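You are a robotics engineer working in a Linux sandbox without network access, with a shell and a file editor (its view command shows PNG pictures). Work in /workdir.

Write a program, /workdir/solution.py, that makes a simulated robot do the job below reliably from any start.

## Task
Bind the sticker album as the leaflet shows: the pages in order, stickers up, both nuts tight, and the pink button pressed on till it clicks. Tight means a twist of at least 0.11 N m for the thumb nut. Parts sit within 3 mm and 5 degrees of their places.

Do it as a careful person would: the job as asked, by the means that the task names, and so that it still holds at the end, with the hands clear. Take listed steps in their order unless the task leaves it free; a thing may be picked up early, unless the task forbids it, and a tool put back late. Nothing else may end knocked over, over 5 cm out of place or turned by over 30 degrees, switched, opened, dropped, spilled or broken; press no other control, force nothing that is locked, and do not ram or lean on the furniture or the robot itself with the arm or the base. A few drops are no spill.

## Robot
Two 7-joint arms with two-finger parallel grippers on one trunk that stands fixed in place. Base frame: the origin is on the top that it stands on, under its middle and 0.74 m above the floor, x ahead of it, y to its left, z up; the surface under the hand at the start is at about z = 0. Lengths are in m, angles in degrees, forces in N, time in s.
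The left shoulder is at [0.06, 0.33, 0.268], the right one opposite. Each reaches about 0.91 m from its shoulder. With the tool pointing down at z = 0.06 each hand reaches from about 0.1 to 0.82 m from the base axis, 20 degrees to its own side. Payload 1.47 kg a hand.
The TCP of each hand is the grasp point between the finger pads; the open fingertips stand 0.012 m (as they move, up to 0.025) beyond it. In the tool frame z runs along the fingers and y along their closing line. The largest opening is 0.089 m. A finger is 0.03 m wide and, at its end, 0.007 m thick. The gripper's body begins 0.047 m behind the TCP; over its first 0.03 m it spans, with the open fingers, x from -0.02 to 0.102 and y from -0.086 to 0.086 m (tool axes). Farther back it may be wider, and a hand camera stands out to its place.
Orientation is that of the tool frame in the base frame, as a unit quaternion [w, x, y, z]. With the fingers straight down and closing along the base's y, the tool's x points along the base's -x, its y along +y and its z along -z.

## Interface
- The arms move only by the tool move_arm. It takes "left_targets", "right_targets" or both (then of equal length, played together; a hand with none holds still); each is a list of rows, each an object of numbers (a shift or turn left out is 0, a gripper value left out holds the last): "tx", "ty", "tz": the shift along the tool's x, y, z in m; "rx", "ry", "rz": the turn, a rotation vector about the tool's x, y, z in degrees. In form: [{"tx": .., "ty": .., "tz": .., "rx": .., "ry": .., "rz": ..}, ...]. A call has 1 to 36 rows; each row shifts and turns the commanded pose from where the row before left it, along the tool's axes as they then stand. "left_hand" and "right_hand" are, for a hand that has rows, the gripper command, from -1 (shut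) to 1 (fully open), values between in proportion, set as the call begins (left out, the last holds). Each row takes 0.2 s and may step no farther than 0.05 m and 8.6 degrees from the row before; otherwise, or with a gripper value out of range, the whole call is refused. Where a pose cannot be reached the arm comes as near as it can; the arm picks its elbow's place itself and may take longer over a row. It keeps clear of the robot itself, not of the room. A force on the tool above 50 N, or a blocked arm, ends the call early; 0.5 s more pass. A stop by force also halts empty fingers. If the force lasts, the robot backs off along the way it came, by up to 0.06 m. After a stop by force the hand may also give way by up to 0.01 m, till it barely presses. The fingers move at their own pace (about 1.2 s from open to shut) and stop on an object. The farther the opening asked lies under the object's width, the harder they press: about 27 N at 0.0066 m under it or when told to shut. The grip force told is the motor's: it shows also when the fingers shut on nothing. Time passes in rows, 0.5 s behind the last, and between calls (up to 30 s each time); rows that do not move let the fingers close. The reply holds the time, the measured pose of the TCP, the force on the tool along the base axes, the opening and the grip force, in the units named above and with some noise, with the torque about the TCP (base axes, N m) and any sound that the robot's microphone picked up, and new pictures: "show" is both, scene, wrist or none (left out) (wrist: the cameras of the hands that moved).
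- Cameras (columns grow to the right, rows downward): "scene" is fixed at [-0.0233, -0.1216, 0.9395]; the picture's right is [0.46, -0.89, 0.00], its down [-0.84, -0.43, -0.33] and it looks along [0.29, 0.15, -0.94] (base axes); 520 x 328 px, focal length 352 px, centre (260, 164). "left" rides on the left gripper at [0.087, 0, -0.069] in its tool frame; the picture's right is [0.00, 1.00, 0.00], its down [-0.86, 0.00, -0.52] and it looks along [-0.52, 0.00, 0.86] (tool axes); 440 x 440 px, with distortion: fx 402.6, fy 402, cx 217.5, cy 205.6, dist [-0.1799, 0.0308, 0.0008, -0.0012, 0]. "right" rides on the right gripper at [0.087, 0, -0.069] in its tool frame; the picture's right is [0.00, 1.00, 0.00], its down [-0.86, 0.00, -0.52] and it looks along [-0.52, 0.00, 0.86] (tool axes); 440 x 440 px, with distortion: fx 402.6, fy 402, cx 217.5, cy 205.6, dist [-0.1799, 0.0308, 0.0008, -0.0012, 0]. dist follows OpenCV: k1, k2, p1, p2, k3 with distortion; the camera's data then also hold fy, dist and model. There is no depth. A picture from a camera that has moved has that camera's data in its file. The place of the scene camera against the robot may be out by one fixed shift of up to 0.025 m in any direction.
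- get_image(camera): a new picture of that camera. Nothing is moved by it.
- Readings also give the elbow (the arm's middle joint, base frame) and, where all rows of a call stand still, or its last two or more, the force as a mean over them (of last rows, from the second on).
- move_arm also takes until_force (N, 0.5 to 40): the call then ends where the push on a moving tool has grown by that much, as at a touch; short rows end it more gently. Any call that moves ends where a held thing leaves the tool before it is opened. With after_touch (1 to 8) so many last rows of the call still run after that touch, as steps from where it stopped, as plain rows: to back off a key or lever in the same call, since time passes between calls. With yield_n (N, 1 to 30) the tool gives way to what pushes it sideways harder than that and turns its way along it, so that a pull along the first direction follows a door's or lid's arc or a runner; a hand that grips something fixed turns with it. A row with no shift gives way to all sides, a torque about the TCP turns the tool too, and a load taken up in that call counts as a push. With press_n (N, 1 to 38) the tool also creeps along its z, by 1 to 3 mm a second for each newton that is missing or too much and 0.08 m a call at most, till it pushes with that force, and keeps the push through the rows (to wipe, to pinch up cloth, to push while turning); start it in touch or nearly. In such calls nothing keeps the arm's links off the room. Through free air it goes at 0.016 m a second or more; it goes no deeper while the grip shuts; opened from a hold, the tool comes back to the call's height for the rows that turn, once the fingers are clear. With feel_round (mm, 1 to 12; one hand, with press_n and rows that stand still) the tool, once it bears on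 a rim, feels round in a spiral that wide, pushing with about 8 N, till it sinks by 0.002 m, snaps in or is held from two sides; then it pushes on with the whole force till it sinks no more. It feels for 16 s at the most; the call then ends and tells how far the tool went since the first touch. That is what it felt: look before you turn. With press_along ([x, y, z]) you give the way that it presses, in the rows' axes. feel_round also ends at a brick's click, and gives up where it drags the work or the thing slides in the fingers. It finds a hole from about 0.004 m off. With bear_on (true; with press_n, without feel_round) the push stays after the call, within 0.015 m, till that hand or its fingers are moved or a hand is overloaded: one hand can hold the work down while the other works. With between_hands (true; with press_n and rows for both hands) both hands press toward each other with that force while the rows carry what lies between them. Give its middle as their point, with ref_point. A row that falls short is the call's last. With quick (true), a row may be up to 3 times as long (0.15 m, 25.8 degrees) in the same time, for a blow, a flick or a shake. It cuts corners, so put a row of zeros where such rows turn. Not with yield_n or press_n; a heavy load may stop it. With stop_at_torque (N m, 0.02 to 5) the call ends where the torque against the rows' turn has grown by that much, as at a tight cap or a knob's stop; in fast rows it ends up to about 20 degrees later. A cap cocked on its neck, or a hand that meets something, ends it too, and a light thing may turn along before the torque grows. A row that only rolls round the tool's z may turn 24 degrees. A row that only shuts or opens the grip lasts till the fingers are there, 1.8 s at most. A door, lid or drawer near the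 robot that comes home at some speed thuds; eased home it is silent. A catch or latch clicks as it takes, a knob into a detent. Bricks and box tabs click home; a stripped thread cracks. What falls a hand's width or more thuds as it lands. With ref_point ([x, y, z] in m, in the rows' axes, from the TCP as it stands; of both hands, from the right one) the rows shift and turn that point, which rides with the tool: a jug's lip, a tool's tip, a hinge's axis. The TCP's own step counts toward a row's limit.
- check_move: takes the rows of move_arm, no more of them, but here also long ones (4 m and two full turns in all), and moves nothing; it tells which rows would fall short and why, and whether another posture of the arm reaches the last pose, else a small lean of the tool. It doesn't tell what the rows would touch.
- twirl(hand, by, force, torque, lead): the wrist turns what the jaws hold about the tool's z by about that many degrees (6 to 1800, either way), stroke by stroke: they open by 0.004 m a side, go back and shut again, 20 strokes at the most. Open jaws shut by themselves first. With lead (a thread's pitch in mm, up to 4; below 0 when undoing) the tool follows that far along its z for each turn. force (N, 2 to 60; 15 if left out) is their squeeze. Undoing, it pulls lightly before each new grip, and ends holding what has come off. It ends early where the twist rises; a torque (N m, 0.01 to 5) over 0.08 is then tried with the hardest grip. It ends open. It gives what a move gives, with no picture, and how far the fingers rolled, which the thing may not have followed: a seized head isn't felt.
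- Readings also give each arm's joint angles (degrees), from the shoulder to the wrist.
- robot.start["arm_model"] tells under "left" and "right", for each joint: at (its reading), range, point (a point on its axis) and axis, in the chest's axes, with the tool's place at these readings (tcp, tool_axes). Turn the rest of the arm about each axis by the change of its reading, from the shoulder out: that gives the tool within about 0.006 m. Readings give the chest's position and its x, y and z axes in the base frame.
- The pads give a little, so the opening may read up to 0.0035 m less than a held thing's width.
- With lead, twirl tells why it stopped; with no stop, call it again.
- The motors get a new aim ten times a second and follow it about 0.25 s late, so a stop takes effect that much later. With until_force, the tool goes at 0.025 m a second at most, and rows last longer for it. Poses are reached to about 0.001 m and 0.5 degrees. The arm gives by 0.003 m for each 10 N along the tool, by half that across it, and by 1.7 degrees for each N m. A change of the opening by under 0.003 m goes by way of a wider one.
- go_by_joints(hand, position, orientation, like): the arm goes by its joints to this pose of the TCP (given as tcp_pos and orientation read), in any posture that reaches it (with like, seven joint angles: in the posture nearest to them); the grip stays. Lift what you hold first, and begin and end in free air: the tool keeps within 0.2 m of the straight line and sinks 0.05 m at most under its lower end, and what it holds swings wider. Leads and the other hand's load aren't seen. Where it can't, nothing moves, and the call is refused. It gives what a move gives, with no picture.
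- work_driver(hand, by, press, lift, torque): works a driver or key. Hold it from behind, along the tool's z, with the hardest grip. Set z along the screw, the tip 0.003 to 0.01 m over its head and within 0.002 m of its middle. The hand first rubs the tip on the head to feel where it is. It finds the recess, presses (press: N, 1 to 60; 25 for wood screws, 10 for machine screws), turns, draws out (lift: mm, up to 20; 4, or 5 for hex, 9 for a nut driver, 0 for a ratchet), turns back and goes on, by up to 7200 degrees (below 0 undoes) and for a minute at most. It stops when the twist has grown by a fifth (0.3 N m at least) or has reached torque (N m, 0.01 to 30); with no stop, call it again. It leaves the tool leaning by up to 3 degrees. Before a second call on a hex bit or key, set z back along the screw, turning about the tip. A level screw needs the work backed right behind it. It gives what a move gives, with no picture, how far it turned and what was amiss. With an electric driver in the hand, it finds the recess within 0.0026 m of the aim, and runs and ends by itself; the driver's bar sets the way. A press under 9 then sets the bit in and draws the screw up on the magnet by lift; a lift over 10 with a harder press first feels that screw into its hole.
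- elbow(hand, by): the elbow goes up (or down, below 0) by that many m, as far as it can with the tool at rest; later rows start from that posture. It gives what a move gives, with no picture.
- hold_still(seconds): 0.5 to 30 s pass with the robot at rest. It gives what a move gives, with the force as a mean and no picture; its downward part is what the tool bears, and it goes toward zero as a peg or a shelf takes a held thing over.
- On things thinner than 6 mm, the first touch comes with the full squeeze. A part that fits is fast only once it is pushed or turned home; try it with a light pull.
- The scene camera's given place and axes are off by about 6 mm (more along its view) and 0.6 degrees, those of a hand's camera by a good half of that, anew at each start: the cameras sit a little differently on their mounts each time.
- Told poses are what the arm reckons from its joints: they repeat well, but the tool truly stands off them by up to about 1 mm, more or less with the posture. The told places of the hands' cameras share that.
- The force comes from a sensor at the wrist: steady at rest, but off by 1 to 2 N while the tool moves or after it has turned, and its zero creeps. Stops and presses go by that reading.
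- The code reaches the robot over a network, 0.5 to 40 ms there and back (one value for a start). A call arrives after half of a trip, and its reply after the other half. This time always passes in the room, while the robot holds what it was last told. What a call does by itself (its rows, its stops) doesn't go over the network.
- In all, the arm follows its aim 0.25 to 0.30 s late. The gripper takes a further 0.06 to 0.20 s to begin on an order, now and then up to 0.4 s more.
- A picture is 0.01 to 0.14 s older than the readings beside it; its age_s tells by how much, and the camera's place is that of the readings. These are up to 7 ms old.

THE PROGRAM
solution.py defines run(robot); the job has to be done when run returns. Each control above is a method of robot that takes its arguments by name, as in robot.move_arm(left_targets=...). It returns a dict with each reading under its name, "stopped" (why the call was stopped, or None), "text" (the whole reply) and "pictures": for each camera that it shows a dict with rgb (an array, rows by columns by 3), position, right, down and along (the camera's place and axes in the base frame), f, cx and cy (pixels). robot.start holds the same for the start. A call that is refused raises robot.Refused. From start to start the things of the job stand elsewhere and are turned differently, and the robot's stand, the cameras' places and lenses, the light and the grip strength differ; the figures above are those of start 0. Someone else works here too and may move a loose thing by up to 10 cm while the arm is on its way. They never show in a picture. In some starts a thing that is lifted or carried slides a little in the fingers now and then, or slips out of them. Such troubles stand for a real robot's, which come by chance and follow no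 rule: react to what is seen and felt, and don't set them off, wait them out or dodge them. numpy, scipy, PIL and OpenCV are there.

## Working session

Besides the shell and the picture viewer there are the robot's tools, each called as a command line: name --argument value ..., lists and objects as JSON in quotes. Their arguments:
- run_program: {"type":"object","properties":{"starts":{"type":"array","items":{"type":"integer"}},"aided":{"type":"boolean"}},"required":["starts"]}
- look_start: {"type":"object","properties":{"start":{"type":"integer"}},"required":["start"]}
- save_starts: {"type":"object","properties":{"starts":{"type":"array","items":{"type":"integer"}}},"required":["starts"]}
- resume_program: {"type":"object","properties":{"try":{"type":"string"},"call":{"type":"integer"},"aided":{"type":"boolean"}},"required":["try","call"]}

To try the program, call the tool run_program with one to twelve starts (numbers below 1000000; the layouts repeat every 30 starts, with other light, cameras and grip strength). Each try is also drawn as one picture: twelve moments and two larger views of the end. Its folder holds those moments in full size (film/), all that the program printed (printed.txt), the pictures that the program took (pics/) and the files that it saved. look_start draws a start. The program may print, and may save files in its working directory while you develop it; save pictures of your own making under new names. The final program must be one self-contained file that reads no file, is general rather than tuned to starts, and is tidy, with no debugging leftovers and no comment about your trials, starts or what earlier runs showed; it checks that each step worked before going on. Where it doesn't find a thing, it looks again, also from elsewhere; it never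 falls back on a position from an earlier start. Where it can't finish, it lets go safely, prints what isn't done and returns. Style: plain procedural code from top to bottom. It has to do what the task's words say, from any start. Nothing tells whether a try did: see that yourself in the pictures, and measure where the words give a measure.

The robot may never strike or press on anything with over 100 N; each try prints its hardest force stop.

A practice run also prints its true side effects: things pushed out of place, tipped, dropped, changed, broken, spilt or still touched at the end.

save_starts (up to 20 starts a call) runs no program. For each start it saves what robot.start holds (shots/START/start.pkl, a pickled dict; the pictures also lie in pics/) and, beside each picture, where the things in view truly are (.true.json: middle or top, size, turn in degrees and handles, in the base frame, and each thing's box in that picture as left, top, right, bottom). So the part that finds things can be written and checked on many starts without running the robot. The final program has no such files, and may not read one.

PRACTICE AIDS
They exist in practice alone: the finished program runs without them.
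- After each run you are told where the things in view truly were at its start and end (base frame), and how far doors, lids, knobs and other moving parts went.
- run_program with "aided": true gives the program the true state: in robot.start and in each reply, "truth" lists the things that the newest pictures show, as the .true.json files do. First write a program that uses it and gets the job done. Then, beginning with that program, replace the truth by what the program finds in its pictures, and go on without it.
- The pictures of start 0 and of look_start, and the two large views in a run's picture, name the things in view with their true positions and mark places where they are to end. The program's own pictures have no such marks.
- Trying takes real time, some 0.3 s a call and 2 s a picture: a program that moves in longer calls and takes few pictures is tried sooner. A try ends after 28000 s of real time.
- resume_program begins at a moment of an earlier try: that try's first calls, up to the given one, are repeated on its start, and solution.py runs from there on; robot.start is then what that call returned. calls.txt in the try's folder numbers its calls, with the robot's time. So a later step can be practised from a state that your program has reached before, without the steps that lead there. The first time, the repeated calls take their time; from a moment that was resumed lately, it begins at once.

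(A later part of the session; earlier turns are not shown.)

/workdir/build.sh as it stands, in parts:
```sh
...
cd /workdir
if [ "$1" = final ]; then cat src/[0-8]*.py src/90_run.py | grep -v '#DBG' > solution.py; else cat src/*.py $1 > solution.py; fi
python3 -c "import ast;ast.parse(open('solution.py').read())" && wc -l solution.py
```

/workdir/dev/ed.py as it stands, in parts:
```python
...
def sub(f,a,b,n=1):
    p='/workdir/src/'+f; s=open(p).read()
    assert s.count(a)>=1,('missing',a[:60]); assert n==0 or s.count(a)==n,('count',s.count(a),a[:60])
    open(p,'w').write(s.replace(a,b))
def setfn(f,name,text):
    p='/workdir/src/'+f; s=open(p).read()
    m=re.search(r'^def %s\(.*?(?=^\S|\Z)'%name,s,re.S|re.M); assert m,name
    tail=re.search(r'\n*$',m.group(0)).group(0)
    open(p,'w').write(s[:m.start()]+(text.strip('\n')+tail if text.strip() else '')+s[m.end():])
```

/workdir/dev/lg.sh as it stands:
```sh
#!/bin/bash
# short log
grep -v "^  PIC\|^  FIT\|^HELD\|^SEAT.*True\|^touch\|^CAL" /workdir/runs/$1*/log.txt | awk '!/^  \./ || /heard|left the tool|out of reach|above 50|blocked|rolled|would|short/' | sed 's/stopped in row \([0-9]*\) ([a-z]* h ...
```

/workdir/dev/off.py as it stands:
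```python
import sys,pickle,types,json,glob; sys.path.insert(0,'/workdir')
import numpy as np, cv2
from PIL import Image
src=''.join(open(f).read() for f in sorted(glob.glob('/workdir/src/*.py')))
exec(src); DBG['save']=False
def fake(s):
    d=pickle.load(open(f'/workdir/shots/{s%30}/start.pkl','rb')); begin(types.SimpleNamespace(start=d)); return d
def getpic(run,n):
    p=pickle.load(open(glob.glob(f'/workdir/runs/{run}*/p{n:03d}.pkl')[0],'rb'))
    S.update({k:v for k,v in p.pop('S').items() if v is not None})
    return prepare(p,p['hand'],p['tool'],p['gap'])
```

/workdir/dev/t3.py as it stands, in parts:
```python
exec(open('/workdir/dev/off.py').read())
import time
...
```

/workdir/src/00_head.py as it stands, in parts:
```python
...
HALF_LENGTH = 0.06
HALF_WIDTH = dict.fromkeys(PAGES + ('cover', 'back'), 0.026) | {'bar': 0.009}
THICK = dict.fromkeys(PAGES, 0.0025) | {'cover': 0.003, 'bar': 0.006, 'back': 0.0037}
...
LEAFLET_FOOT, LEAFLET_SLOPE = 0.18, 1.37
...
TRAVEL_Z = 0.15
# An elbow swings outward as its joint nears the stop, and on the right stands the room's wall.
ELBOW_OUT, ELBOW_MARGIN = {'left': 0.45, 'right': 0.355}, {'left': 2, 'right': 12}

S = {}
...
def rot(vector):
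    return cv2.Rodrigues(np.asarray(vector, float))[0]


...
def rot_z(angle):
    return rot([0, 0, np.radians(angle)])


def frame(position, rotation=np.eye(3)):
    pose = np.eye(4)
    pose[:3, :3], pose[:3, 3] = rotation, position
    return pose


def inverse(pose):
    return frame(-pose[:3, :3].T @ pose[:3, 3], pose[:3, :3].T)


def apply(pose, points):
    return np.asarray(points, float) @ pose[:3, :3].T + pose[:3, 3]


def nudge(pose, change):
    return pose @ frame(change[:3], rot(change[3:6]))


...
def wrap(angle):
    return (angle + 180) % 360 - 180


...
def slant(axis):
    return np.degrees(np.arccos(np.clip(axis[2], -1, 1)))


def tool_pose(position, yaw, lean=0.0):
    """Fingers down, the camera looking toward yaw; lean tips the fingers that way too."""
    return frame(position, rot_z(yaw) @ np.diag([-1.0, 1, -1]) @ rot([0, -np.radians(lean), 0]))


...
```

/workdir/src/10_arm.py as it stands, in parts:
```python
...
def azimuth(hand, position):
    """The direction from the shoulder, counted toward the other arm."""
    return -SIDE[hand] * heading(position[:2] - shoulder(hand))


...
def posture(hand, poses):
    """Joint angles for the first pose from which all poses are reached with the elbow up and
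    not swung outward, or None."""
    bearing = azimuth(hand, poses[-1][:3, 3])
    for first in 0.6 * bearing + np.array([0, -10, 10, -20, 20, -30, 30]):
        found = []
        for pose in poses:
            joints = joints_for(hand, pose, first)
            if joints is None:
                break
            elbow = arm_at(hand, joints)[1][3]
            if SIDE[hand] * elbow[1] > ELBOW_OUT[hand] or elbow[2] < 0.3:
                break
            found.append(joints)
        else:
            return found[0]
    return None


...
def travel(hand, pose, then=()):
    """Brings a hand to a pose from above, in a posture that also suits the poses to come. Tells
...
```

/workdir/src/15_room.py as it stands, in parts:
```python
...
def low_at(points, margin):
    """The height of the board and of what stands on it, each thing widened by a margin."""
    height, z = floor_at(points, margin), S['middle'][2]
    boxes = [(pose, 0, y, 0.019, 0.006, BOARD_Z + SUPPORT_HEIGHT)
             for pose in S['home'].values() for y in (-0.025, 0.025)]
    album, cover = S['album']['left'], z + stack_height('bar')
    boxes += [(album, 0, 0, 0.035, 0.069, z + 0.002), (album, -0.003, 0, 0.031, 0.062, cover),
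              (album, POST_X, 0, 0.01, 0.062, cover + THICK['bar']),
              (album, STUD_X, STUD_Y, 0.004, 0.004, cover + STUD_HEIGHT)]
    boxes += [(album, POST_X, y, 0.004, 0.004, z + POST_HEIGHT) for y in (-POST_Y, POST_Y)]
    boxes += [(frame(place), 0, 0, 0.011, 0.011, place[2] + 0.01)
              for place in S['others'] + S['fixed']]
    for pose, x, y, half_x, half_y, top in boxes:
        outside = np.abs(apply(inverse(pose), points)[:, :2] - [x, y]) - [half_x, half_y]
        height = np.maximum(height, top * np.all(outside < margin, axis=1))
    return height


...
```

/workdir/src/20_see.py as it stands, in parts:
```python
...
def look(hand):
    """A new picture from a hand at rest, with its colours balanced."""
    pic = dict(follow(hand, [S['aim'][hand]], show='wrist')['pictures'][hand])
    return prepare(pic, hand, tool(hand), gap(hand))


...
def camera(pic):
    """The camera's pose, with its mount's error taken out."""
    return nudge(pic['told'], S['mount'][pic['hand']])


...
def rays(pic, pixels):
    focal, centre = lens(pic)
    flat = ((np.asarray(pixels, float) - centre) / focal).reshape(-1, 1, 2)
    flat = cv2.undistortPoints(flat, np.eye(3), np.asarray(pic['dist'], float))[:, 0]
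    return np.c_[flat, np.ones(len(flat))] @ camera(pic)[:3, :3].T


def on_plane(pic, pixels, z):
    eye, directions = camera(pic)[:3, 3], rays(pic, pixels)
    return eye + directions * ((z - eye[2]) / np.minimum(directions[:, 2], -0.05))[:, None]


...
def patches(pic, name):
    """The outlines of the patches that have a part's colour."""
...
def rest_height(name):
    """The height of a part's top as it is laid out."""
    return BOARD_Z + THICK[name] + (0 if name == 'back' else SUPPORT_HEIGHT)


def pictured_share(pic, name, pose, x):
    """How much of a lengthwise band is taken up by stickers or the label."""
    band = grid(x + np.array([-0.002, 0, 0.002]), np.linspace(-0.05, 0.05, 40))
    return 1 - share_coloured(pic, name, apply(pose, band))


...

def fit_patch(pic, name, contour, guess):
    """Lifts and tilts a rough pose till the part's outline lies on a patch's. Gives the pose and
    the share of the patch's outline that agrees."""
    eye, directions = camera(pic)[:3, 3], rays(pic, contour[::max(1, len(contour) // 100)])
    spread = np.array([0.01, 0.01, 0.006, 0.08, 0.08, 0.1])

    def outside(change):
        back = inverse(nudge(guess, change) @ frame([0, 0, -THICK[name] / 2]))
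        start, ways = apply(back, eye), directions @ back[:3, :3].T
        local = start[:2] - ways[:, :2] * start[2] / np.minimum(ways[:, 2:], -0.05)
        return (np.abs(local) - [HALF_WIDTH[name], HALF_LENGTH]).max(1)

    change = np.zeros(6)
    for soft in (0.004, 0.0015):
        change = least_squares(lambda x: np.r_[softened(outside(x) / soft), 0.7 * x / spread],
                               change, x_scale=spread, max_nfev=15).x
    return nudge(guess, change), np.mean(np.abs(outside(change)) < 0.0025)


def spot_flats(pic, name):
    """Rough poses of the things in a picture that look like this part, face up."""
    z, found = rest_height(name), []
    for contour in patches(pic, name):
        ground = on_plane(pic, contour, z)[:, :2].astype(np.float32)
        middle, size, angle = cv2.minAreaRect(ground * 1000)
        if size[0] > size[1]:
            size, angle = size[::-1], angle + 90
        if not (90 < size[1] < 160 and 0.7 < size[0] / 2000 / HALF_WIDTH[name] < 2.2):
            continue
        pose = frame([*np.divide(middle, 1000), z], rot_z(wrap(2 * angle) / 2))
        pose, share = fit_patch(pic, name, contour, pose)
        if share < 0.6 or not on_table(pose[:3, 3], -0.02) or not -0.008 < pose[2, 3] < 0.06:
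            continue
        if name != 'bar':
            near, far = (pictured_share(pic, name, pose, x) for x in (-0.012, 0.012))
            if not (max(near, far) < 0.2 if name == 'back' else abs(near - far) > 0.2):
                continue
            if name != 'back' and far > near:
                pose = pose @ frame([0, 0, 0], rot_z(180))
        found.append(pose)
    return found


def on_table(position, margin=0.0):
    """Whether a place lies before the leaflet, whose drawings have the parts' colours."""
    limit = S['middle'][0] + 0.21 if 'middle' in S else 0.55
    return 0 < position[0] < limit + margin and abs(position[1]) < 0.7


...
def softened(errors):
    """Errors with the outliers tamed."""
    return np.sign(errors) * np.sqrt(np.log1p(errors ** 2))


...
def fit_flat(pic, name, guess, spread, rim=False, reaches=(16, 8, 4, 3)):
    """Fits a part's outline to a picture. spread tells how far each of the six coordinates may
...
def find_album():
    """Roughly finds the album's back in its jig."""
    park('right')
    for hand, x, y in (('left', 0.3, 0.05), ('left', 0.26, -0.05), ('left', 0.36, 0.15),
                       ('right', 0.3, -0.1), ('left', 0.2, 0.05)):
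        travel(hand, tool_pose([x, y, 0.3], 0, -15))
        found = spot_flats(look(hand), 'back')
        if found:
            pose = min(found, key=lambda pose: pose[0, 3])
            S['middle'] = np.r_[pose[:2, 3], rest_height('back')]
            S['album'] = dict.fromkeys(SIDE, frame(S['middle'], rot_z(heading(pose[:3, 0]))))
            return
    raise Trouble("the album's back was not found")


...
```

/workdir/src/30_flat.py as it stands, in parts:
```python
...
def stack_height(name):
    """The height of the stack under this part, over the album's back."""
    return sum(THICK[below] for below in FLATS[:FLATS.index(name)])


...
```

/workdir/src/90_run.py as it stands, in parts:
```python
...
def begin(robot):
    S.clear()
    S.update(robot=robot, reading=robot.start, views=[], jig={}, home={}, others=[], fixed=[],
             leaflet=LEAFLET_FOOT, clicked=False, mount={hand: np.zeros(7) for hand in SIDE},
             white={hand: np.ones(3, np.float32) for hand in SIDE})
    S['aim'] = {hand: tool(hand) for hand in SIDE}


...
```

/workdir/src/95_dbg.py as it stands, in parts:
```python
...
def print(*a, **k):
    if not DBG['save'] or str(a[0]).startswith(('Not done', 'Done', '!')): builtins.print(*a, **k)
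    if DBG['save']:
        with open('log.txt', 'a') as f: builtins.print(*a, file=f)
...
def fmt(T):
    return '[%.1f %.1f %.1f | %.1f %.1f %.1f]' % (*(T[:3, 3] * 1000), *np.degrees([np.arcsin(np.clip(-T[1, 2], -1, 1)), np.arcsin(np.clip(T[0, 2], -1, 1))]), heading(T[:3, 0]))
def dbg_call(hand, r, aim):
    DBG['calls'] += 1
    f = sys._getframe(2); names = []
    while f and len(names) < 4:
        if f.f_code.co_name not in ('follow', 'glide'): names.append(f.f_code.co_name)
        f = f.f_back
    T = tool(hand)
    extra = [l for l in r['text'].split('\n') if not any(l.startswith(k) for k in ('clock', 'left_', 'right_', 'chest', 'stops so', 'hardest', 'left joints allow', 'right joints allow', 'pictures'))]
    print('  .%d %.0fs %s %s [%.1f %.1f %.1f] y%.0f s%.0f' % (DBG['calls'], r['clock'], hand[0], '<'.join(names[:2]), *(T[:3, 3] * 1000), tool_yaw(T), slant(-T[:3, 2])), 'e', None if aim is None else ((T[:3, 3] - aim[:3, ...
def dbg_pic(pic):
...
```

```bash
cd /workdir; for s in 6 27; do n=$(grep -n "PLAN button" runs/021_start$s/log.txt | head -1 | cut -d: -f1); sed -n "$n,\$p" runs/021_start$s/log.txt | cut -c1-330; echo; done; dev/lg.sh 021_start23 200 | head -40
```

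```text
PLAN button 1.42 right yaw -179 lean -40 put -65 held [-9.7 -0.  18.1] left 15
  .414 892s r set_gap<fetch_round [481.1 -84.3 70.7] y79 s0 e [ 0.4 -0.  -0.3] F [0.1, -0.6, -0.3] g26.4/0 el-0.28 J4,7=124,135 
  .415 894s r rise<travel [480.4 -84.6 149.5] y79 s0 e [-0.3 -0.3 -0.5] F [-0.2, -0.7, -0.3] g26.4/0 el-0.29 J4,7=120,133 
  .416 896s r swing<travel [486.7 -35.8 149.8] y-179 s40 e [ 0.3  0.1 -0.2] F [0.0, -0.2, 0.2] g26.4/0 el-0.29 J4,7=135,102 
  .417 897s r travel<fetch_round [486.4 -36.1 74.1] y-179 s40 e [ 0.  -0.2 -0.7] F [-0.6, -0.1, 0.0] g26.4/0 el-0.27 J4,7=132,123 
  .418 898s r settle<grip_round [486.9 -35.5 47.3] y-179 s40 e [ 0.5  0.4 -0.5] F [-0.2, -0.1, 0.0] g26.4/0 el-0.26 J4,7=131,129 
  .419 899s r settle<grip_round [486.7 -35.6 47.5] y-179 s40 e [ 0.3  0.3 -0.3] F [-0.2, -0.2, 0.2] g26.4/0 el-0.26 J4,7=131,129 
  .420 901s r feel<grip_round [485.8 -36.0 29.5] y-179 s40 e [-0.6 -0.1 -0.3] F [0.2, 0.0, -0.1] g26.4/0 el-0.25 J4,7=130,132 
  .421 903s r set_gap<grip_round [485.9 -36.0 29.5] y-179 s40 e [-0.5 -0.1 -0.3] F [0.1, 0.2, 0.0] g17.5/27 el-0.25 J4,7=130,132 
  .422 904s r rise<grip_round [485.6 -35.9 41.3] y-179 s40 e [-0.8 -0.  -0.2] F [-0.1, 0.1, -0.1] g17.5/26 el-0.26 J4,7=131,130 
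  .423 904s r rise<carry_low [485.5 -36.0 49.8] y-179 s40 e [-0.9 -0.1 -0.2] F [0.1, 0.0, 0.0] g17.5/26 el-0.26 J4,7=131,128 
  .424 908s r carry_low<fetch_round [455.1 -61.9 49.1] y-177 s40 e None F [0.1, -0.2, -0.1] g17.5/26 el-0.49 J4,7=146,101 the right upper arm leant on something, up to 40 N ; stopped in row 5 (right hand): the arm was blocked (upper arm on something outside); the commanded pose is now the measured one
Not done: button (the right arm met something)
  .425 910s l rise<lay_down [449.7 462.0 409.8] y90 s0 e [-0.3  0.1 -0.4] F [0.2, 0.2, 0.1] g88.8/0 el0.34 J4,7=99,-107 the right upper arm leant on something, up to 8 N
  .426 912s r feel<lay_down [455.9 -61.9 37.9] y-177 s40 e [0.8 0.  0. ] F [0.3, 0.2, 0.6] g17.5/26 el-0.49 J4,7=146,101 stopped in row 8 (right hand): the force on the tool changed by as much as was asked; the commanded pose now lies on the row's line, as far along as the tool got
  .427 913s r set_gap<lay_down [455.9 -61.9 37.9] y-177 s40 e [0.8 0.  0. ] F [0.4, 0.1, -0.1] g29.7/0 el-0.49 J4,7=146,101 
  .428 915s r rise<lay_down [451.8 -58.4 66.0] y-177 s40 e [-3.3  3.5 -1.9] F [0.1, -0.2, 0.0] g29.7/0 el-0.49 J4,7=146,100 the right upper arm leant on something, up to 40 N
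  .429 916s r rise<park [451.2 -57.7 72.3] y-177 s40 e None F [0.2, -0.1, 0.2] g29.7/0 el-0.49 J4,7=146,100 the right upper arm leant on something, up to 53 N ; stopped in row 2 (right hand): the arm was blocked (upper arm on something outside); the commanded pose is now the measured one

PLAN button 1.28 right yaw 179 lean -25 put -65 held [-11.2   0.   22.1] left 2
  .405 845s r set_gap<fetch_round [488.2 -311.4 71.4] y-43 s0 e [-0.1 -0.   0.4] F [-0.6, 0.1, -0.4] g26.9/0 el-0.32 J4,7=137,-136 
  .406 846s r rise<travel [487.9 -311.4 150.3] y-43 s0 e [-0.4 -0.   0.3] F [-0.2, 0.3, -0.5] g26.9/0 el-0.33 J4,7=133,-135 
  .407 849s r swing<travel [490.4 -308.8 150.2] y180 s25 e [0.1 0.  0.2] F [-0.1, 0.3, 0.0] g26.9/0 el-0.33 J4,7=155,7 
  .408 851s r travel<fetch_round [490.4 -309.4 79.9] y179 s25 e [ 0.1 -0.6  0.3] F [0.0, 0.2, 0.2] g26.9/0 el-0.33 J4,7=155,30 
  .409 852s r settle<grip_round [490.3 -308.7 52.8] y179 s25 e [0.  0.1 0.2] F [0.0, 0.7, 0.2] g26.9/0 el-0.33 J4,7=149,63 
  .410 854s r feel<grip_round [490.7 -309.0 34.4] y179 s25 e [ 0.4 -0.2 -0.2] F [0.2, 0.0, 0.1] g26.9/0 el-0.28 J4,7=147,70 
  .411 855s r set_gap<grip_round [490.7 -309.0 34.9] y179 s25 e [ 0.4 -0.2  0.3] F [0.2, 0.1, 0.2] g17.5/22 el-0.27 J4,7=148,69 
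  .412 857s r rise<grip_round [491.9 -308.9 47.8] y179 s25 e [ 1.6 -0.1  0.9] F [0.0, -0.1, 0.2] g17.5/22 el-0.31 J4,7=146,76 
  .413 858s r rise<carry_low [489.9 -308.4 50.4] y179 s25 e [-0.4  0.4  0.1] F [-0.6, -0.1, -0.4] g17.5/22 el-0.33 J4,7=146,75 
  .414 863s r carry_low<fetch_round [432.0 -218.9 56.6] y-134 s47 e None F [-0.2, -0.1, -0.1] g17.5/23 el-0.54 J4,7=145,102 the right forearm leant on something, up to 137 N ; stopped in row 14 (right hand): the arm was blocked (forearm on something outside); the commanded pose is now the measured one
Not done: button (the right arm met something)
  .415 865s l rise<lay_down [450.2 359.8 410.1] y90 s0 e [ 0.2 -1.   0.3] F [0.0, -0.4, -0.1] g88.9/0 el0.33 J4,7=102,-94 
  .416 868s r feel<lay_down [429.3 -205.5 51.1] y-133 s46 e None F [0.2, -0.2, 0.1] g17.5/22 el-0.55 J4,7=146,93 the right forearm leant on something, up to 118 N ; stopped in row 5 (right hand): the arm was blocked (forearm on something outside); the commanded pose is now the measured one
  .417 868s l swing<park [450.1 360.9 380.3] y90 s0 e [0.1 0.1 0.3] F [-0.2, -0.5, 0.2] g88.9/0 el0.33 J4,7=108,-94 
  .418 870s r rise<park [429.5 -205.2 150.0] y-133 s46 e [0.2 0.3 0. ] F [0.1, -0.1, 0.0] g17.5/22 el-0.49 J4,7=147,88 
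REFUSED it found no way there; nothing moved [450.0 -439.2 380.0 | -0.0 0.0 90.0]
  .419 883s r swing<park [449.6 -438.3 380.9] y-90 s0 e [-0.4  0.9  0.9] F [-0.3, -0.2, 0.2] g17.5/23 el-0.36 J4,7=68,72 

STATE cal at call 33
  .59 109s r carry<thread_flat [371.5 30.2 78.1] y-90 s0 e None F [-1.1, 1.4, -0.2] g39.9/0 el-0.26 J4,7=126,-36 stopped in row 9 (right hand): the held thing left the tool; the commanded pose is now 
POSTS 3.2 3.2  0.00
SEAT red [2.0 1.3 -1.0 | 1.1 -2.5 -1.0] 0.17 off 2.8 False
NOT SEATED red
Not done: red, orange, yellow, green, blue, purple, cover, bar, first nut, second nut, button (the red part is not on the posts)
```

View /workdir/runs/021_start27/film.png

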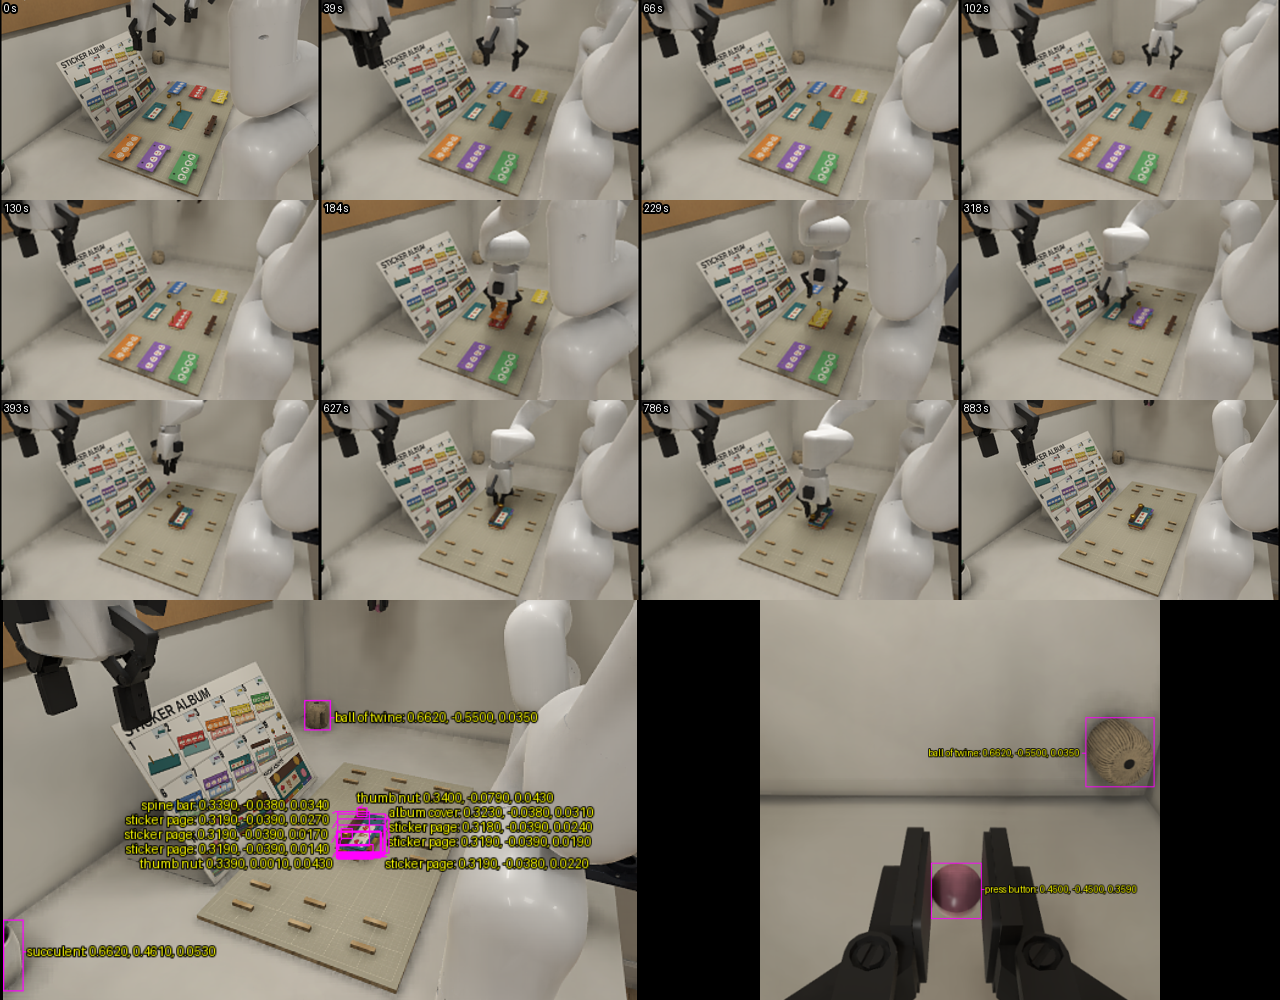

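```bash
cd /workdir; grep -n "PIC\|FIT\|NOT" runs/021_start23/log.txt | sed -n '22,70p' | cut -c1-100 | tr '\n' ';'; cat > /tmp/a.py <<'E'
exec(open('/workdir/dev/off.py').read())
fake(23)
ims=[]
for n in range(13,25):
    try: p=getpic('021_start23',n)
    except IndexError: break
    print(n,p['hand'],fmt(p['tool']),[fmt(x) for x in spot_flats(p,'red')])
    im=cv2.resize(p['rgb'],None,fx=.7,fy=.7,interpolation=cv2.INTER_AREA); cv2.putText(im,str(n),(5,16),0,0.5,(255,255,0),1); ims.append(im)
while len(ims)%4: ims.append(ims[0]*0)
Image.fromarray(np.vstack([np.hstack(ims[i:i+4]) for i in range(0,len(ims),4)])).save('/tmp/a.png')
E
python3 /tmp/a.py
```

```text
65:  PIC 12;70:  PIC 13;74:  PIC 14;77:  PIC 15;81:  PIC 16;85:  PIC 17;86:  FIT 17 red [374.9 -164.4 19.5 | -0.1 0.1 -0.0] 1.00 203;87:  FIT 17 red [374.9 -164.4 19.5 | -0.0 0.0 0.0] 1.00 203;97:  PIC 18;99:  FIT 18 red [374.2 61.9 14.3 | 1.1 -2.5 -1.0] 0.17 203;101:  FIT 18 red [368.5 9.6 34.0 | 2.1 -38.4 -5.7] 0.98 203;103:NOT SEATED red;108:  PIC 19;112:  PIC 20;113:  FIT 20 red [368.0 7.5 31.3 | 2.2 -38.9 -6.2] 0.89 203;125:  PIC 21;126:  FIT 21 red [367.5 7.9 26.2 | 0.8 -47.9 -8.6] 0.42 203;131:  PIC 22;135:  PIC 23;139:  PIC 24;140:  FIT 24 red [383.1 7.2 28.4 | -5.4 -22.9 -0.2] 0.43 203;144:  PIC 25;148:  PIC 26;153:  PIC 27;154:  FIT 27 red [385.8 9.1 23.4 | 7.1 -5.3 -4.3] 0.33 203;158:  PIC 28;162:  PIC 29;166:  PIC 30;170:  PIC 31;171:  FIT 31 red [386.6 6.4 30.4 | -2.2 13.1 3.0] 0.08 203;175:  PIC 32;13 right [372.1 195.2 300.0 | 0.0 0.2 89.8] []
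14 left [237.9 60.7 300.0 | -0.1 -0.2 -179.8] []
15 left [356.3 60.9 249.6 | 0.1 -0.1 0.1] []
16 right [288.4 -189.6 299.9 | 0.0 0.2 179.8] ['[376.1 -164.9 15.5 | -0.7 -1.6 0.3]']
17 right [376.5 -165.3 110.1 | -0.1 -0.1 90.4] ['[374.8 -164.7 19.5 | 0.1 0.1 0.3]']
18 right [374.8 68.7 109.4 | 0.3 0.2 89.8] ['[367.7 6.8 31.7 | 1.6 -37.6 -4.9]']
19 left [372.1 -74.0 300.4 | -0.0 0.2 -89.8] ['[367.5 9.6 25.2 | 3.5 -37.6 -6.4]']
20 left [367.7 9.7 110.0 | 0.1 0.1 -91.8] ['[368.0 7.8 31.1 | 2.6 -37.3 -6.0]']
21 left [367.9 7.9 110.2 | -0.1 0.1 -92.5] []
22 right [372.4 194.6 300.3 | 0.1 0.1 90.0] []
23 left [238.0 60.6 299.6 | 0.1 0.1 179.9] ['[381.6 5.5 28.6 | -0.4 -19.7 -6.3]']
24 left [381.6 5.4 109.9 | 0.2 -0.2 -96.2] []
```

View /tmp/a.png

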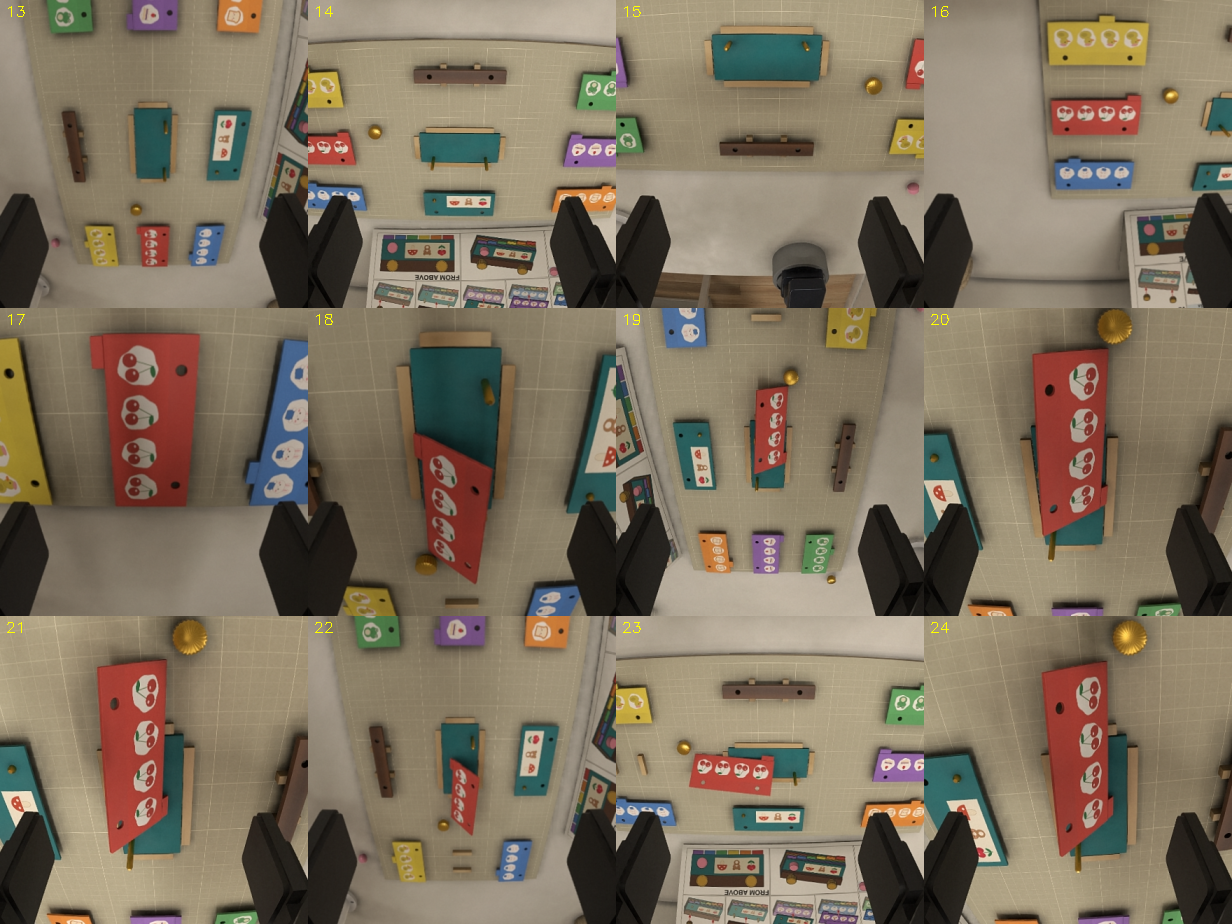

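```bash
cd /workdir; sed -n '88,127p' runs/021_start23/log.txt | cut -c1-200; grep -h "left the tool" runs/0[12]*/log.txt | awk '{print $4}' | sort | uniq -c; grep -c "left the tool" runs/0[12]*/log.txt | grep -v ":0"
```

```text
  .54 101s r take_flat<bind_flat [375.2 -164.1 54.7] y-90 s0 e [0.3 0.3 0.5] F [0.4, 0.0, 0.1] g62.0/0 el-0.31 J4,7=152,-63 
  .55 103s r feel<take_flat [375.1 -164.7 34.1] y-90 s0 e [ 0.2 -0.3 -0. ] F [-0.1, -0.2, 0.0] g62.0/0 el-0.30 J4,7=153,-62 
  .56 104s r set_gap<take_flat [375.0 -164.7 34.2] y-90 s0 e [ 0.1 -0.3  0.1] F [-0.2, -0.2, 0.1] g52.1/28 el-0.30 J4,7=153,-62 
  .57 106s r rise<take_flat [375.3 -164.7 44.5] y-90 s0 e [ 0.4 -0.3  0.3] F [-0.3, 0.2, -0.4] g52.1/28 el-0.31 J4,7=152,-62 
  .58 106s r rise<thread_flat [375.5 -164.6 77.3] y-90 s0 e [ 0.6 -0.2  0.3] F [0.1, 0.2, -0.3] g52.1/28 el-0.31 J4,7=152,-64 
  .59 109s r carry<thread_flat [371.5 30.2 78.1] y-90 s0 e None F [-1.1, 1.4, -0.2] g39.9/0 el-0.26 J4,7=126,-36 stopped in row 9 (right hand): the held thing left the tool; the commanded pose is now 
  .60 110s r rise<is_seated [373.7 27.2 83.8] y-90 s0 e [ 2.2 -3.  -1.2] F [-0.1, 0.1, -0.3] g39.9/0 el-0.26 J4,7=126,-36 
  .61 111s r is_seated<bind_flat [374.8 68.7 109.3] y-90 s0 e [ 2.6 -3.1 -0.7] F [0.1, 0.0, -0.2] g88.8/0 el-0.25 J4,7=117,-32 
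  .62 112s r look<is_seated [374.8 68.7 109.4] y-90 s0 e [0.  0.  0.1] F [0.1, -0.1, -0.1] g88.8/0 el-0.25 J4,7=117,-32 
  PIC 18
POSTS 3.2 3.2  0.00
  FIT 18 red [374.2 61.9 14.3 | 1.1 -2.5 -1.0] 0.17 203
SEAT red [2.0 1.3 -1.0 | 1.1 -2.5 -1.0] 0.17 off 2.8 False
  FIT 18 red [368.5 9.6 34.0 | 2.1 -38.4 -5.7] 0.98 203
SEAT red [-3.7 -50.9 18.8 | 2.1 -38.4 -5.7] 0.98 off 52.9 True
NOT SEATED red
  .63 113s r rise<park [374.4 68.7 149.5] y-90 s0 e [-0.4  0.  -0.5] F [-0.1, -0.1, -0.2] g88.8/0 el-0.25 J4,7=115,-33 
  .64 116s r swing<park [450.2 -339.8 380.0] y-90 s0 e [0.2 0.2 0. ] F [0.1, 0.0, -0.2] g88.8/0 el-0.33 J4,7=109,-92 
  .65 118s l swing<travel [373.2 -73.4 299.2] y90 s0 e [ 1.   0.4 -0.8] F [0.2, 0.1, -0.2] g88.8/0 el0.27 J4,7=98,-36 
  .66 120s l look<sightings [372.1 -74.0 300.4] y90 s0 e [-0.1 -0.2  0.4] F [0.3, 0.2, -0.2] g88.8/0 el0.27 J4,7=98,-36 
  PIC 19
  .67 122s l swing<travel [367.5 10.1 150.1] y88 s0 e [-0.   0.5  0.1] F [0.1, 0.6, -0.1] g88.8/0 el0.29 J4,7=130,-46 
  .68 122s l travel<take_flat [367.7 9.6 109.7] y88 s0 e [ 0.2  0.  -0.3] F [0.7, 0.0, 0.2] g88.8/0 el0.28 J4,7=132,-44 
  .69 123s l look<measure_flat [367.7 9.7 110.0] y88 s0 e [0.2 0.1 0. ] F [0.4, 0.3, 0.1] g88.8/0 el0.28 J4,7=132,-44 
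  PIC 20
  FIT 20 red [368.0 7.5 31.3 | 2.2 -38.9 -6.2] 0.89 203
  .70 124s l take_flat<bind_flat [367.6 7.4 84.4] y88 s0 e [-0.4 -0.1 -0.2] F [0.4, 0.3, 0.4] g50.8/0 el0.27 J4,7=133,-43 
  .71 129s l feel<take_flat [368.7 7.4 35.4] y88 s0 e [ 0.7 -0.1  0. ] F [-0.7, 0.1, 1.3] g50.8/0 el0.26 J4,7=134,-39 stopped in row 19 (left hand): the force on the tool changed by as much as was ask
  .72 130s l take_flat<bind_flat [367.9 7.0 36.3] y88 s0 e [-0.1 -0.5 -0.3] F [0.2, 0.1, -0.2] g50.8/0 el0.26 J4,7=134,-39 
  .73 132s l set_gap<take_flat [372.2 6.7 41.8] y87 s0 e [ 4.2 -0.8  5.2] F [3.5, 1.8, 8.4] g33.3/14 el0.26 J4,7=133,-40 
  .74 134s l set_gap<take_flat [372.8 6.4 43.3] y87 s0 e [ 0.6 -0.3  1.5] F [0.0, 0.0, -0.2] g62.0/0 el0.26 J4,7=133,-40 
  .75 135s l rise<take_flat [368.1 7.7 94.4] y87 s0 e [-4.1  1.  -5.6] F [-0.2, 0.4, -0.4] g62.0/0 el0.28 J4,7=132,-43 
  .76 136s l set_gap<take_flat [368.0 7.7 94.3] y87 s0 e [-0.1  0.  -0.1] F [-0.3, 0.1, -0.2] g88.8/0 el0.28 J4,7=132,-43 
  .77 137s l rise<travel [367.2 8.0 150.2] y87 s0 e [-0.9  0.3  0.2] F [0.3, -0.1, -0.8] g88.8/0 el0.29 J4,7=129,-46 
  .78 138s l swing<travel [367.5 7.7 150.2] y87 s0 e [-0.5  0.2  0.2] F [0.3, 0.0, -0.7] g88.8/0 el0.29 J4,7=129,-46 
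  .79 139s l travel<take_flat [368.1 7.8 110.0] y87 s0 e [0.1 0.3 0. ] F [-0.1, -0.1, -0.2] g88.8/0 el0.28 J4,7=132,-44 
  .80 140s l look<measure_flat [367.9 7.9 110.2] y87 s0 e [-0.1  0.4  0.2] F [-0.2, -0.3, -0.1] g88.8/0 el0.28 J4,7=132,-44 
  PIC 21
  FIT 21 red [367.5 7.9 26.2 | 0.8 -47.9 -8.6] 0.42 203
  .81 140s l rise<park [367.4 7.9 149.9] y87 s0 e [-0.6  0.4 -0.1] F [-0.2, 0.0, -0.5] g88.8/0 el0.29 J4,7=129,-46 
      5 carry<thread_flat
      1 carry_low<fetch_round
      2 feel<thread_flat
      1 look<measure_held
      1 rise<bind_flat
      1 rise<thread_flat
runs/010_start14/log.txt:1
runs/010_start9/log.txt:1
runs/011_start20/log.txt:2
runs/012_start14/log.txt:1
runs/012_start9/log.txt:1
runs/020_start20/log.txt:1
runs/020_start23/log.txt:3
runs/021_start23/log.txt:1
```

```bash
cd /workdir; cat > /tmp/a.py <<'E'
exec(open('/workdir/dev/off.py').read())
fake(23)
ims=[]
for n in range(25,33):
    p=getpic('021_start23',n)
    print(n,p['hand'],fmt(p['tool']))
    im=cv2.resize(p['rgb'],None,fx=.6,fy=.6,interpolation=cv2.INTER_AREA); cv2.putText(im,str(n),(5,16),0,0.5,(255,255,0),1); ims.append(im)
Image.fromarray(np.vstack([np.hstack(ims[i:i+4]) for i in range(0,len(ims),4)])).save('/tmp/a.png')
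E
python3 /tmp/a.py; ls runs/021_start23/film runs/021_start23/pics | head -30
```

```text
25 left [356.9 60.7 250.0 | 0.2 -0.1 -0.1]
26 right [287.9 -189.4 300.3 | 0.1 -0.0 179.9]
27 left [385.0 11.8 109.8 | -0.2 0.0 -90.3]
28 left [339.3 280.3 250.1 | -0.0 -0.1 -49.9]
29 right [339.5 -109.3 250.0 | -0.0 0.1 50.3]
30 left [397.7 60.1 200.0 | -0.1 0.1 -179.8]
31 left [379.7 6.2 110.0 | -0.0 0.0 -95.1]
32 left [326.4 284.0 300.2 | -0.0 0.0 -110.0]
runs/021_start23/film:
00_0s.png
01_16s.png
02_36s.png
03_51s.png
04_71s.png
05_82s.png
06_100s.png
07_112s.png
08_136s.png
09_154s.png
10_183s.png
11_200s.png

runs/021_start23/pics:
000_left.json
000_left.png
000_right.json
000_right.png
000_scene.json
000_scene.png
003_left.json
003_left.png
006_left.json
006_left.png
008_left.json
008_left.png
011_left.json
011_left.png
013_left.json
```

View /tmp/a.png

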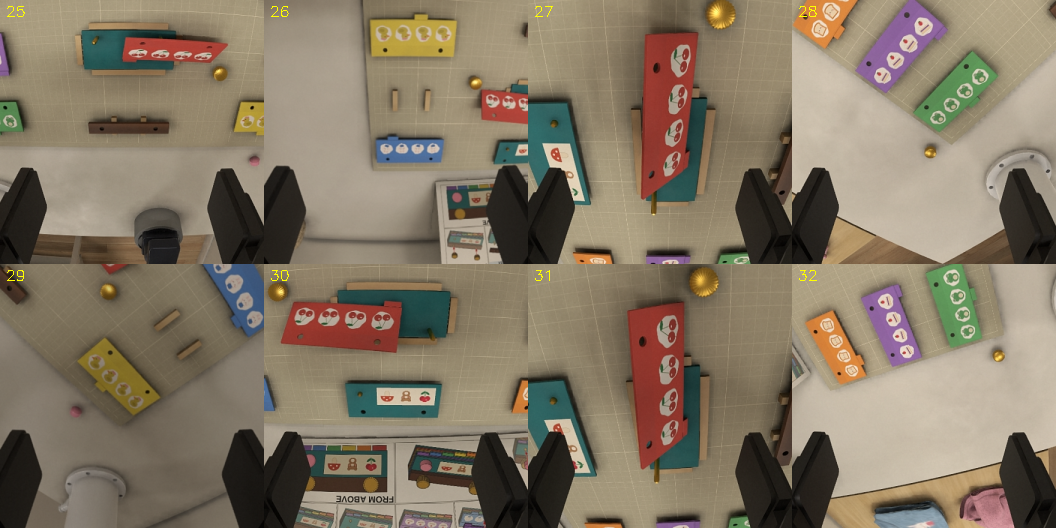

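```bash
cd /workdir; cat > /tmp/e.py <<'E'
import sys; sys.path.insert(0,'/workdir/dev')
from ed import *
sub('00_head.py',"# An elbow swings outward as its joint nears the stop, and on the right stands the room's wall.\n","# An elbow swings outward when the arm is folded far or the tool leans; a wall stands on the right.\n")
sub('10_arm.py',"""    bearing = azimuth(hand, poses[-1][:3, 3])
""","""    bearing = azimuth(hand, poses[-1][:3, 3])
    if hand == 'right' and bearing < 55 and slant(-poses[-1][:3, 2]) > 1:
        return None
""")
sub('20_see.py',"""    for hand, x, y in (('left', 0.3, 0.05), ('left', 0.26, -0.05), ('left', 0.36, 0.15),
                       ('right', 0.3, -0.1), ('left', 0.2, 0.05)):
        travel(hand, tool_pose([x, y, 0.3], 0, -15))
        found = spot_flats(look(hand), 'back')
""","""    for x, y in ((0.3, 0.05), (0.26, -0.05), (0.36, 0.15), (0.3, -0.15), (0.2, 0.05)):
        travel('left', tool_pose([x, y, 0.3], 0, -15))
        found = spot_flats(look('left'), 'back')
""")
sub('95_dbg.py',"""'J4,7=%.0f,%.0f' % (r[hand + '_joint angles'][3], r[hand + '_joint angles'][6])""","""'J4,7=%.0f,%.0f' % (r[hand + '_joint angles'][3], r[hand + '_joint angles'][6]), 'J5,6=%.0f,%.0f' % tuple(r[hand + '_joint angles'][4:6])""")
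# the stack as it stands
sub('15_room.py',"    album, cover = S['album']['left'], z + stack_height('bar')\n","    album, cover = S['album']['left'], z + min(S['stack'], stack_height('bar'))\n")
sub('15_room.py',"0.062, cover + THICK['bar']),","0.062, z + S['stack']),")
sub('90_run.py',"leaflet=LEAFLET_FOOT,","stack=0.0, leaflet=LEAFLET_FOOT,")
setfn('20_see.py','fit_patch','''
def fit_patch(pic, name, contour, guess):
    """Lifts and tilts a rough pose till the part's outline lies on a patch's. Gives the share of
    the patch's outline that agrees, and the pose."""
    eye, directions = camera(pic)[:3, 3], rays(pic, contour[::max(1, len(contour) // 100)])
    spread = np.array([0.01, 0.01, 0.006, 0.08, 0.08, 0.1])

    def outside(change):
        back = inverse(nudge(guess, change) @ frame([0, 0, -THICK[name] / 2]))
        start, ways = apply(back, eye), directions @ back[:3, :3].T
        local = start[:2] - ways[:, :2] * start[2] / np.minimum(ways[:, 2:], -0.05)
        return (np.abs(local) - [HALF_WIDTH[name], HALF_LENGTH]).max(1)

    change = np.zeros(6)
    for soft in (0.004, 0.0015):
        change = least_squares(lambda x: np.r_[softened(outside(x) / soft), 0.7 * x / spread],
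                               change, x_scale=spread, max_nfev=15).x
    return np.mean(np.abs(outside(change)) < 0.0025), nudge(guess, change)


def patch_pose(pic, name, contour):
    """The rough pose of a flat part that makes this patch, lying or leaning, or None."""
    fits = []
    for roll in np.radians((0, 30, -30, 55, -55)):
        z = rest_height(name) + 0.5 * HALF_WIDTH[name] * abs(roll)
        ground = on_plane(pic, contour, z)[:, :2].astype(np.float32)
        middle, size, angle = cv2.minAreaRect(ground * 1000)
        if size[0] > size[1]:
            size, angle = size[::-1], angle + 90
        if 90 < size[1] < 170 and 0.45 < size[0] / 2000 / HALF_WIDTH[name] < 2.2:
            guess = frame([*np.divide(middle, 1000), z], rot_z(wrap(2 * angle) / 2) @ rot([0, roll, 0]))
            share, pose = fit_patch(pic, name, contour, guess)
            fits.append((share - 0.05 * abs(roll), pose))
            if share > 0.85 and slant(pose[:3, 2]) < 10:
                break
    share, pose = max(fits, key=lambda fit: fit[0], default=(0, None))
    return pose if share > 0.6 else None
''')
setfn('20_see.py','spot_flats','''
def spot_flats(pic, name):
    """Rough poses of the things in a picture that look like this part, face up."""
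    found = []
    for contour in patches(pic, name):
        pose = patch_pose(pic, name, contour)
        if pose is None or not on_table(pose[:3, 3], -0.02) or not -0.008 < pose[2, 3] < 0.06:
            continue
        if name != 'bar':
            near, far = (pictured_share(pic, name, pose, x) for x in (-0.012, 0.012))
            if not (max(near, far) < 0.2 if name == 'back' else abs(near - far) > 0.2):
                continue
            if name != 'back' and far > near:
                pose = pose @ frame([0, 0, 0], rot_z(180))
        found.append(pose)
    return found
''')
E
python3 /tmp/e.py; ./build.sh; cat > /tmp/a.py <<'E'
exec(open('/workdir/dev/off.py').read())
import time
fake(23)
for n in range(13,33):
    p=getpic('021_start23',n); t=time.time(); f=spot_flats(p,'red')
    print(n,[fmt(x) for x in f],'%.1fs'%(time.time()-t),end=' ')
    if f and p['tool'][2,3]<0.12: fit_flat(p,'red',f[0],(0.005, 0.005, 0.005, 4, 4, 5), reaches=(10, 5, 3))
    else: print()
E
python3 /tmp/a.py
```

```text
1526 solution.py
13 [] 0.1s 
14 [] 0.0s 
15 [] 0.0s 
16 ['[376.1 -164.9 15.5 | -0.7 -1.6 0.3]'] 0.0s 
17 ['[374.8 -164.7 19.5 | 0.1 0.1 0.3]'] 0.0s   FIT 17 red [374.9 -164.4 19.5 | -0.1 0.1 -0.0] 1.00 203
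18 ['[367.7 6.8 31.7 | 1.6 -37.6 -4.9]'] 0.1s   FIT 18 red [367.8 6.4 30.9 | 1.9 -39.1 -5.7] 0.86 203
19 ['[367.5 9.6 25.2 | 3.5 -37.6 -6.4]'] 0.1s 
20 ['[368.0 7.8 31.1 | 2.6 -37.3 -6.0]'] 0.1s   FIT 20 red [368.0 7.5 31.3 | 2.2 -38.9 -6.2] 0.89 203
21 ['[375.7 6.9 35.6 | 1.1 -48.0 -8.8]'] 0.1s   FIT 21 red [375.8 6.8 35.1 | 0.9 -49.4 -9.4] 0.92 203
22 [] 0.1s 
23 ['[381.6 5.5 28.6 | -0.4 -19.7 -6.3]'] 0.1s 
24 ['[375.9 7.1 35.3 | 1.4 -47.7 -9.1]'] 0.1s   FIT 24 red [375.9 6.8 35.4 | 0.9 -49.5 -9.3] 0.98 203
25 [] 0.1s 
26 ['[384.0 11.4 17.4 | -2.9 -45.5 -5.9]'] 0.1s 
27 ['[375.8 6.9 35.0 | 1.5 -47.2 -9.0]'] 0.1s   FIT 27 red [375.8 6.6 35.3 | 0.9 -49.3 -9.1] 0.90 203
28 [] 0.0s 
29 [] 0.0s 
30 ['[375.7 6.1 34.1 | 1.0 -48.2 -8.9]'] 0.1s 
31 ['[375.8 7.2 35.2 | 1.5 -47.3 -8.9]'] 0.1s   FIT 31 red [375.9 6.9 35.5 | 0.8 -49.5 -9.3] 0.96 203
32 [] 0.0s 
```

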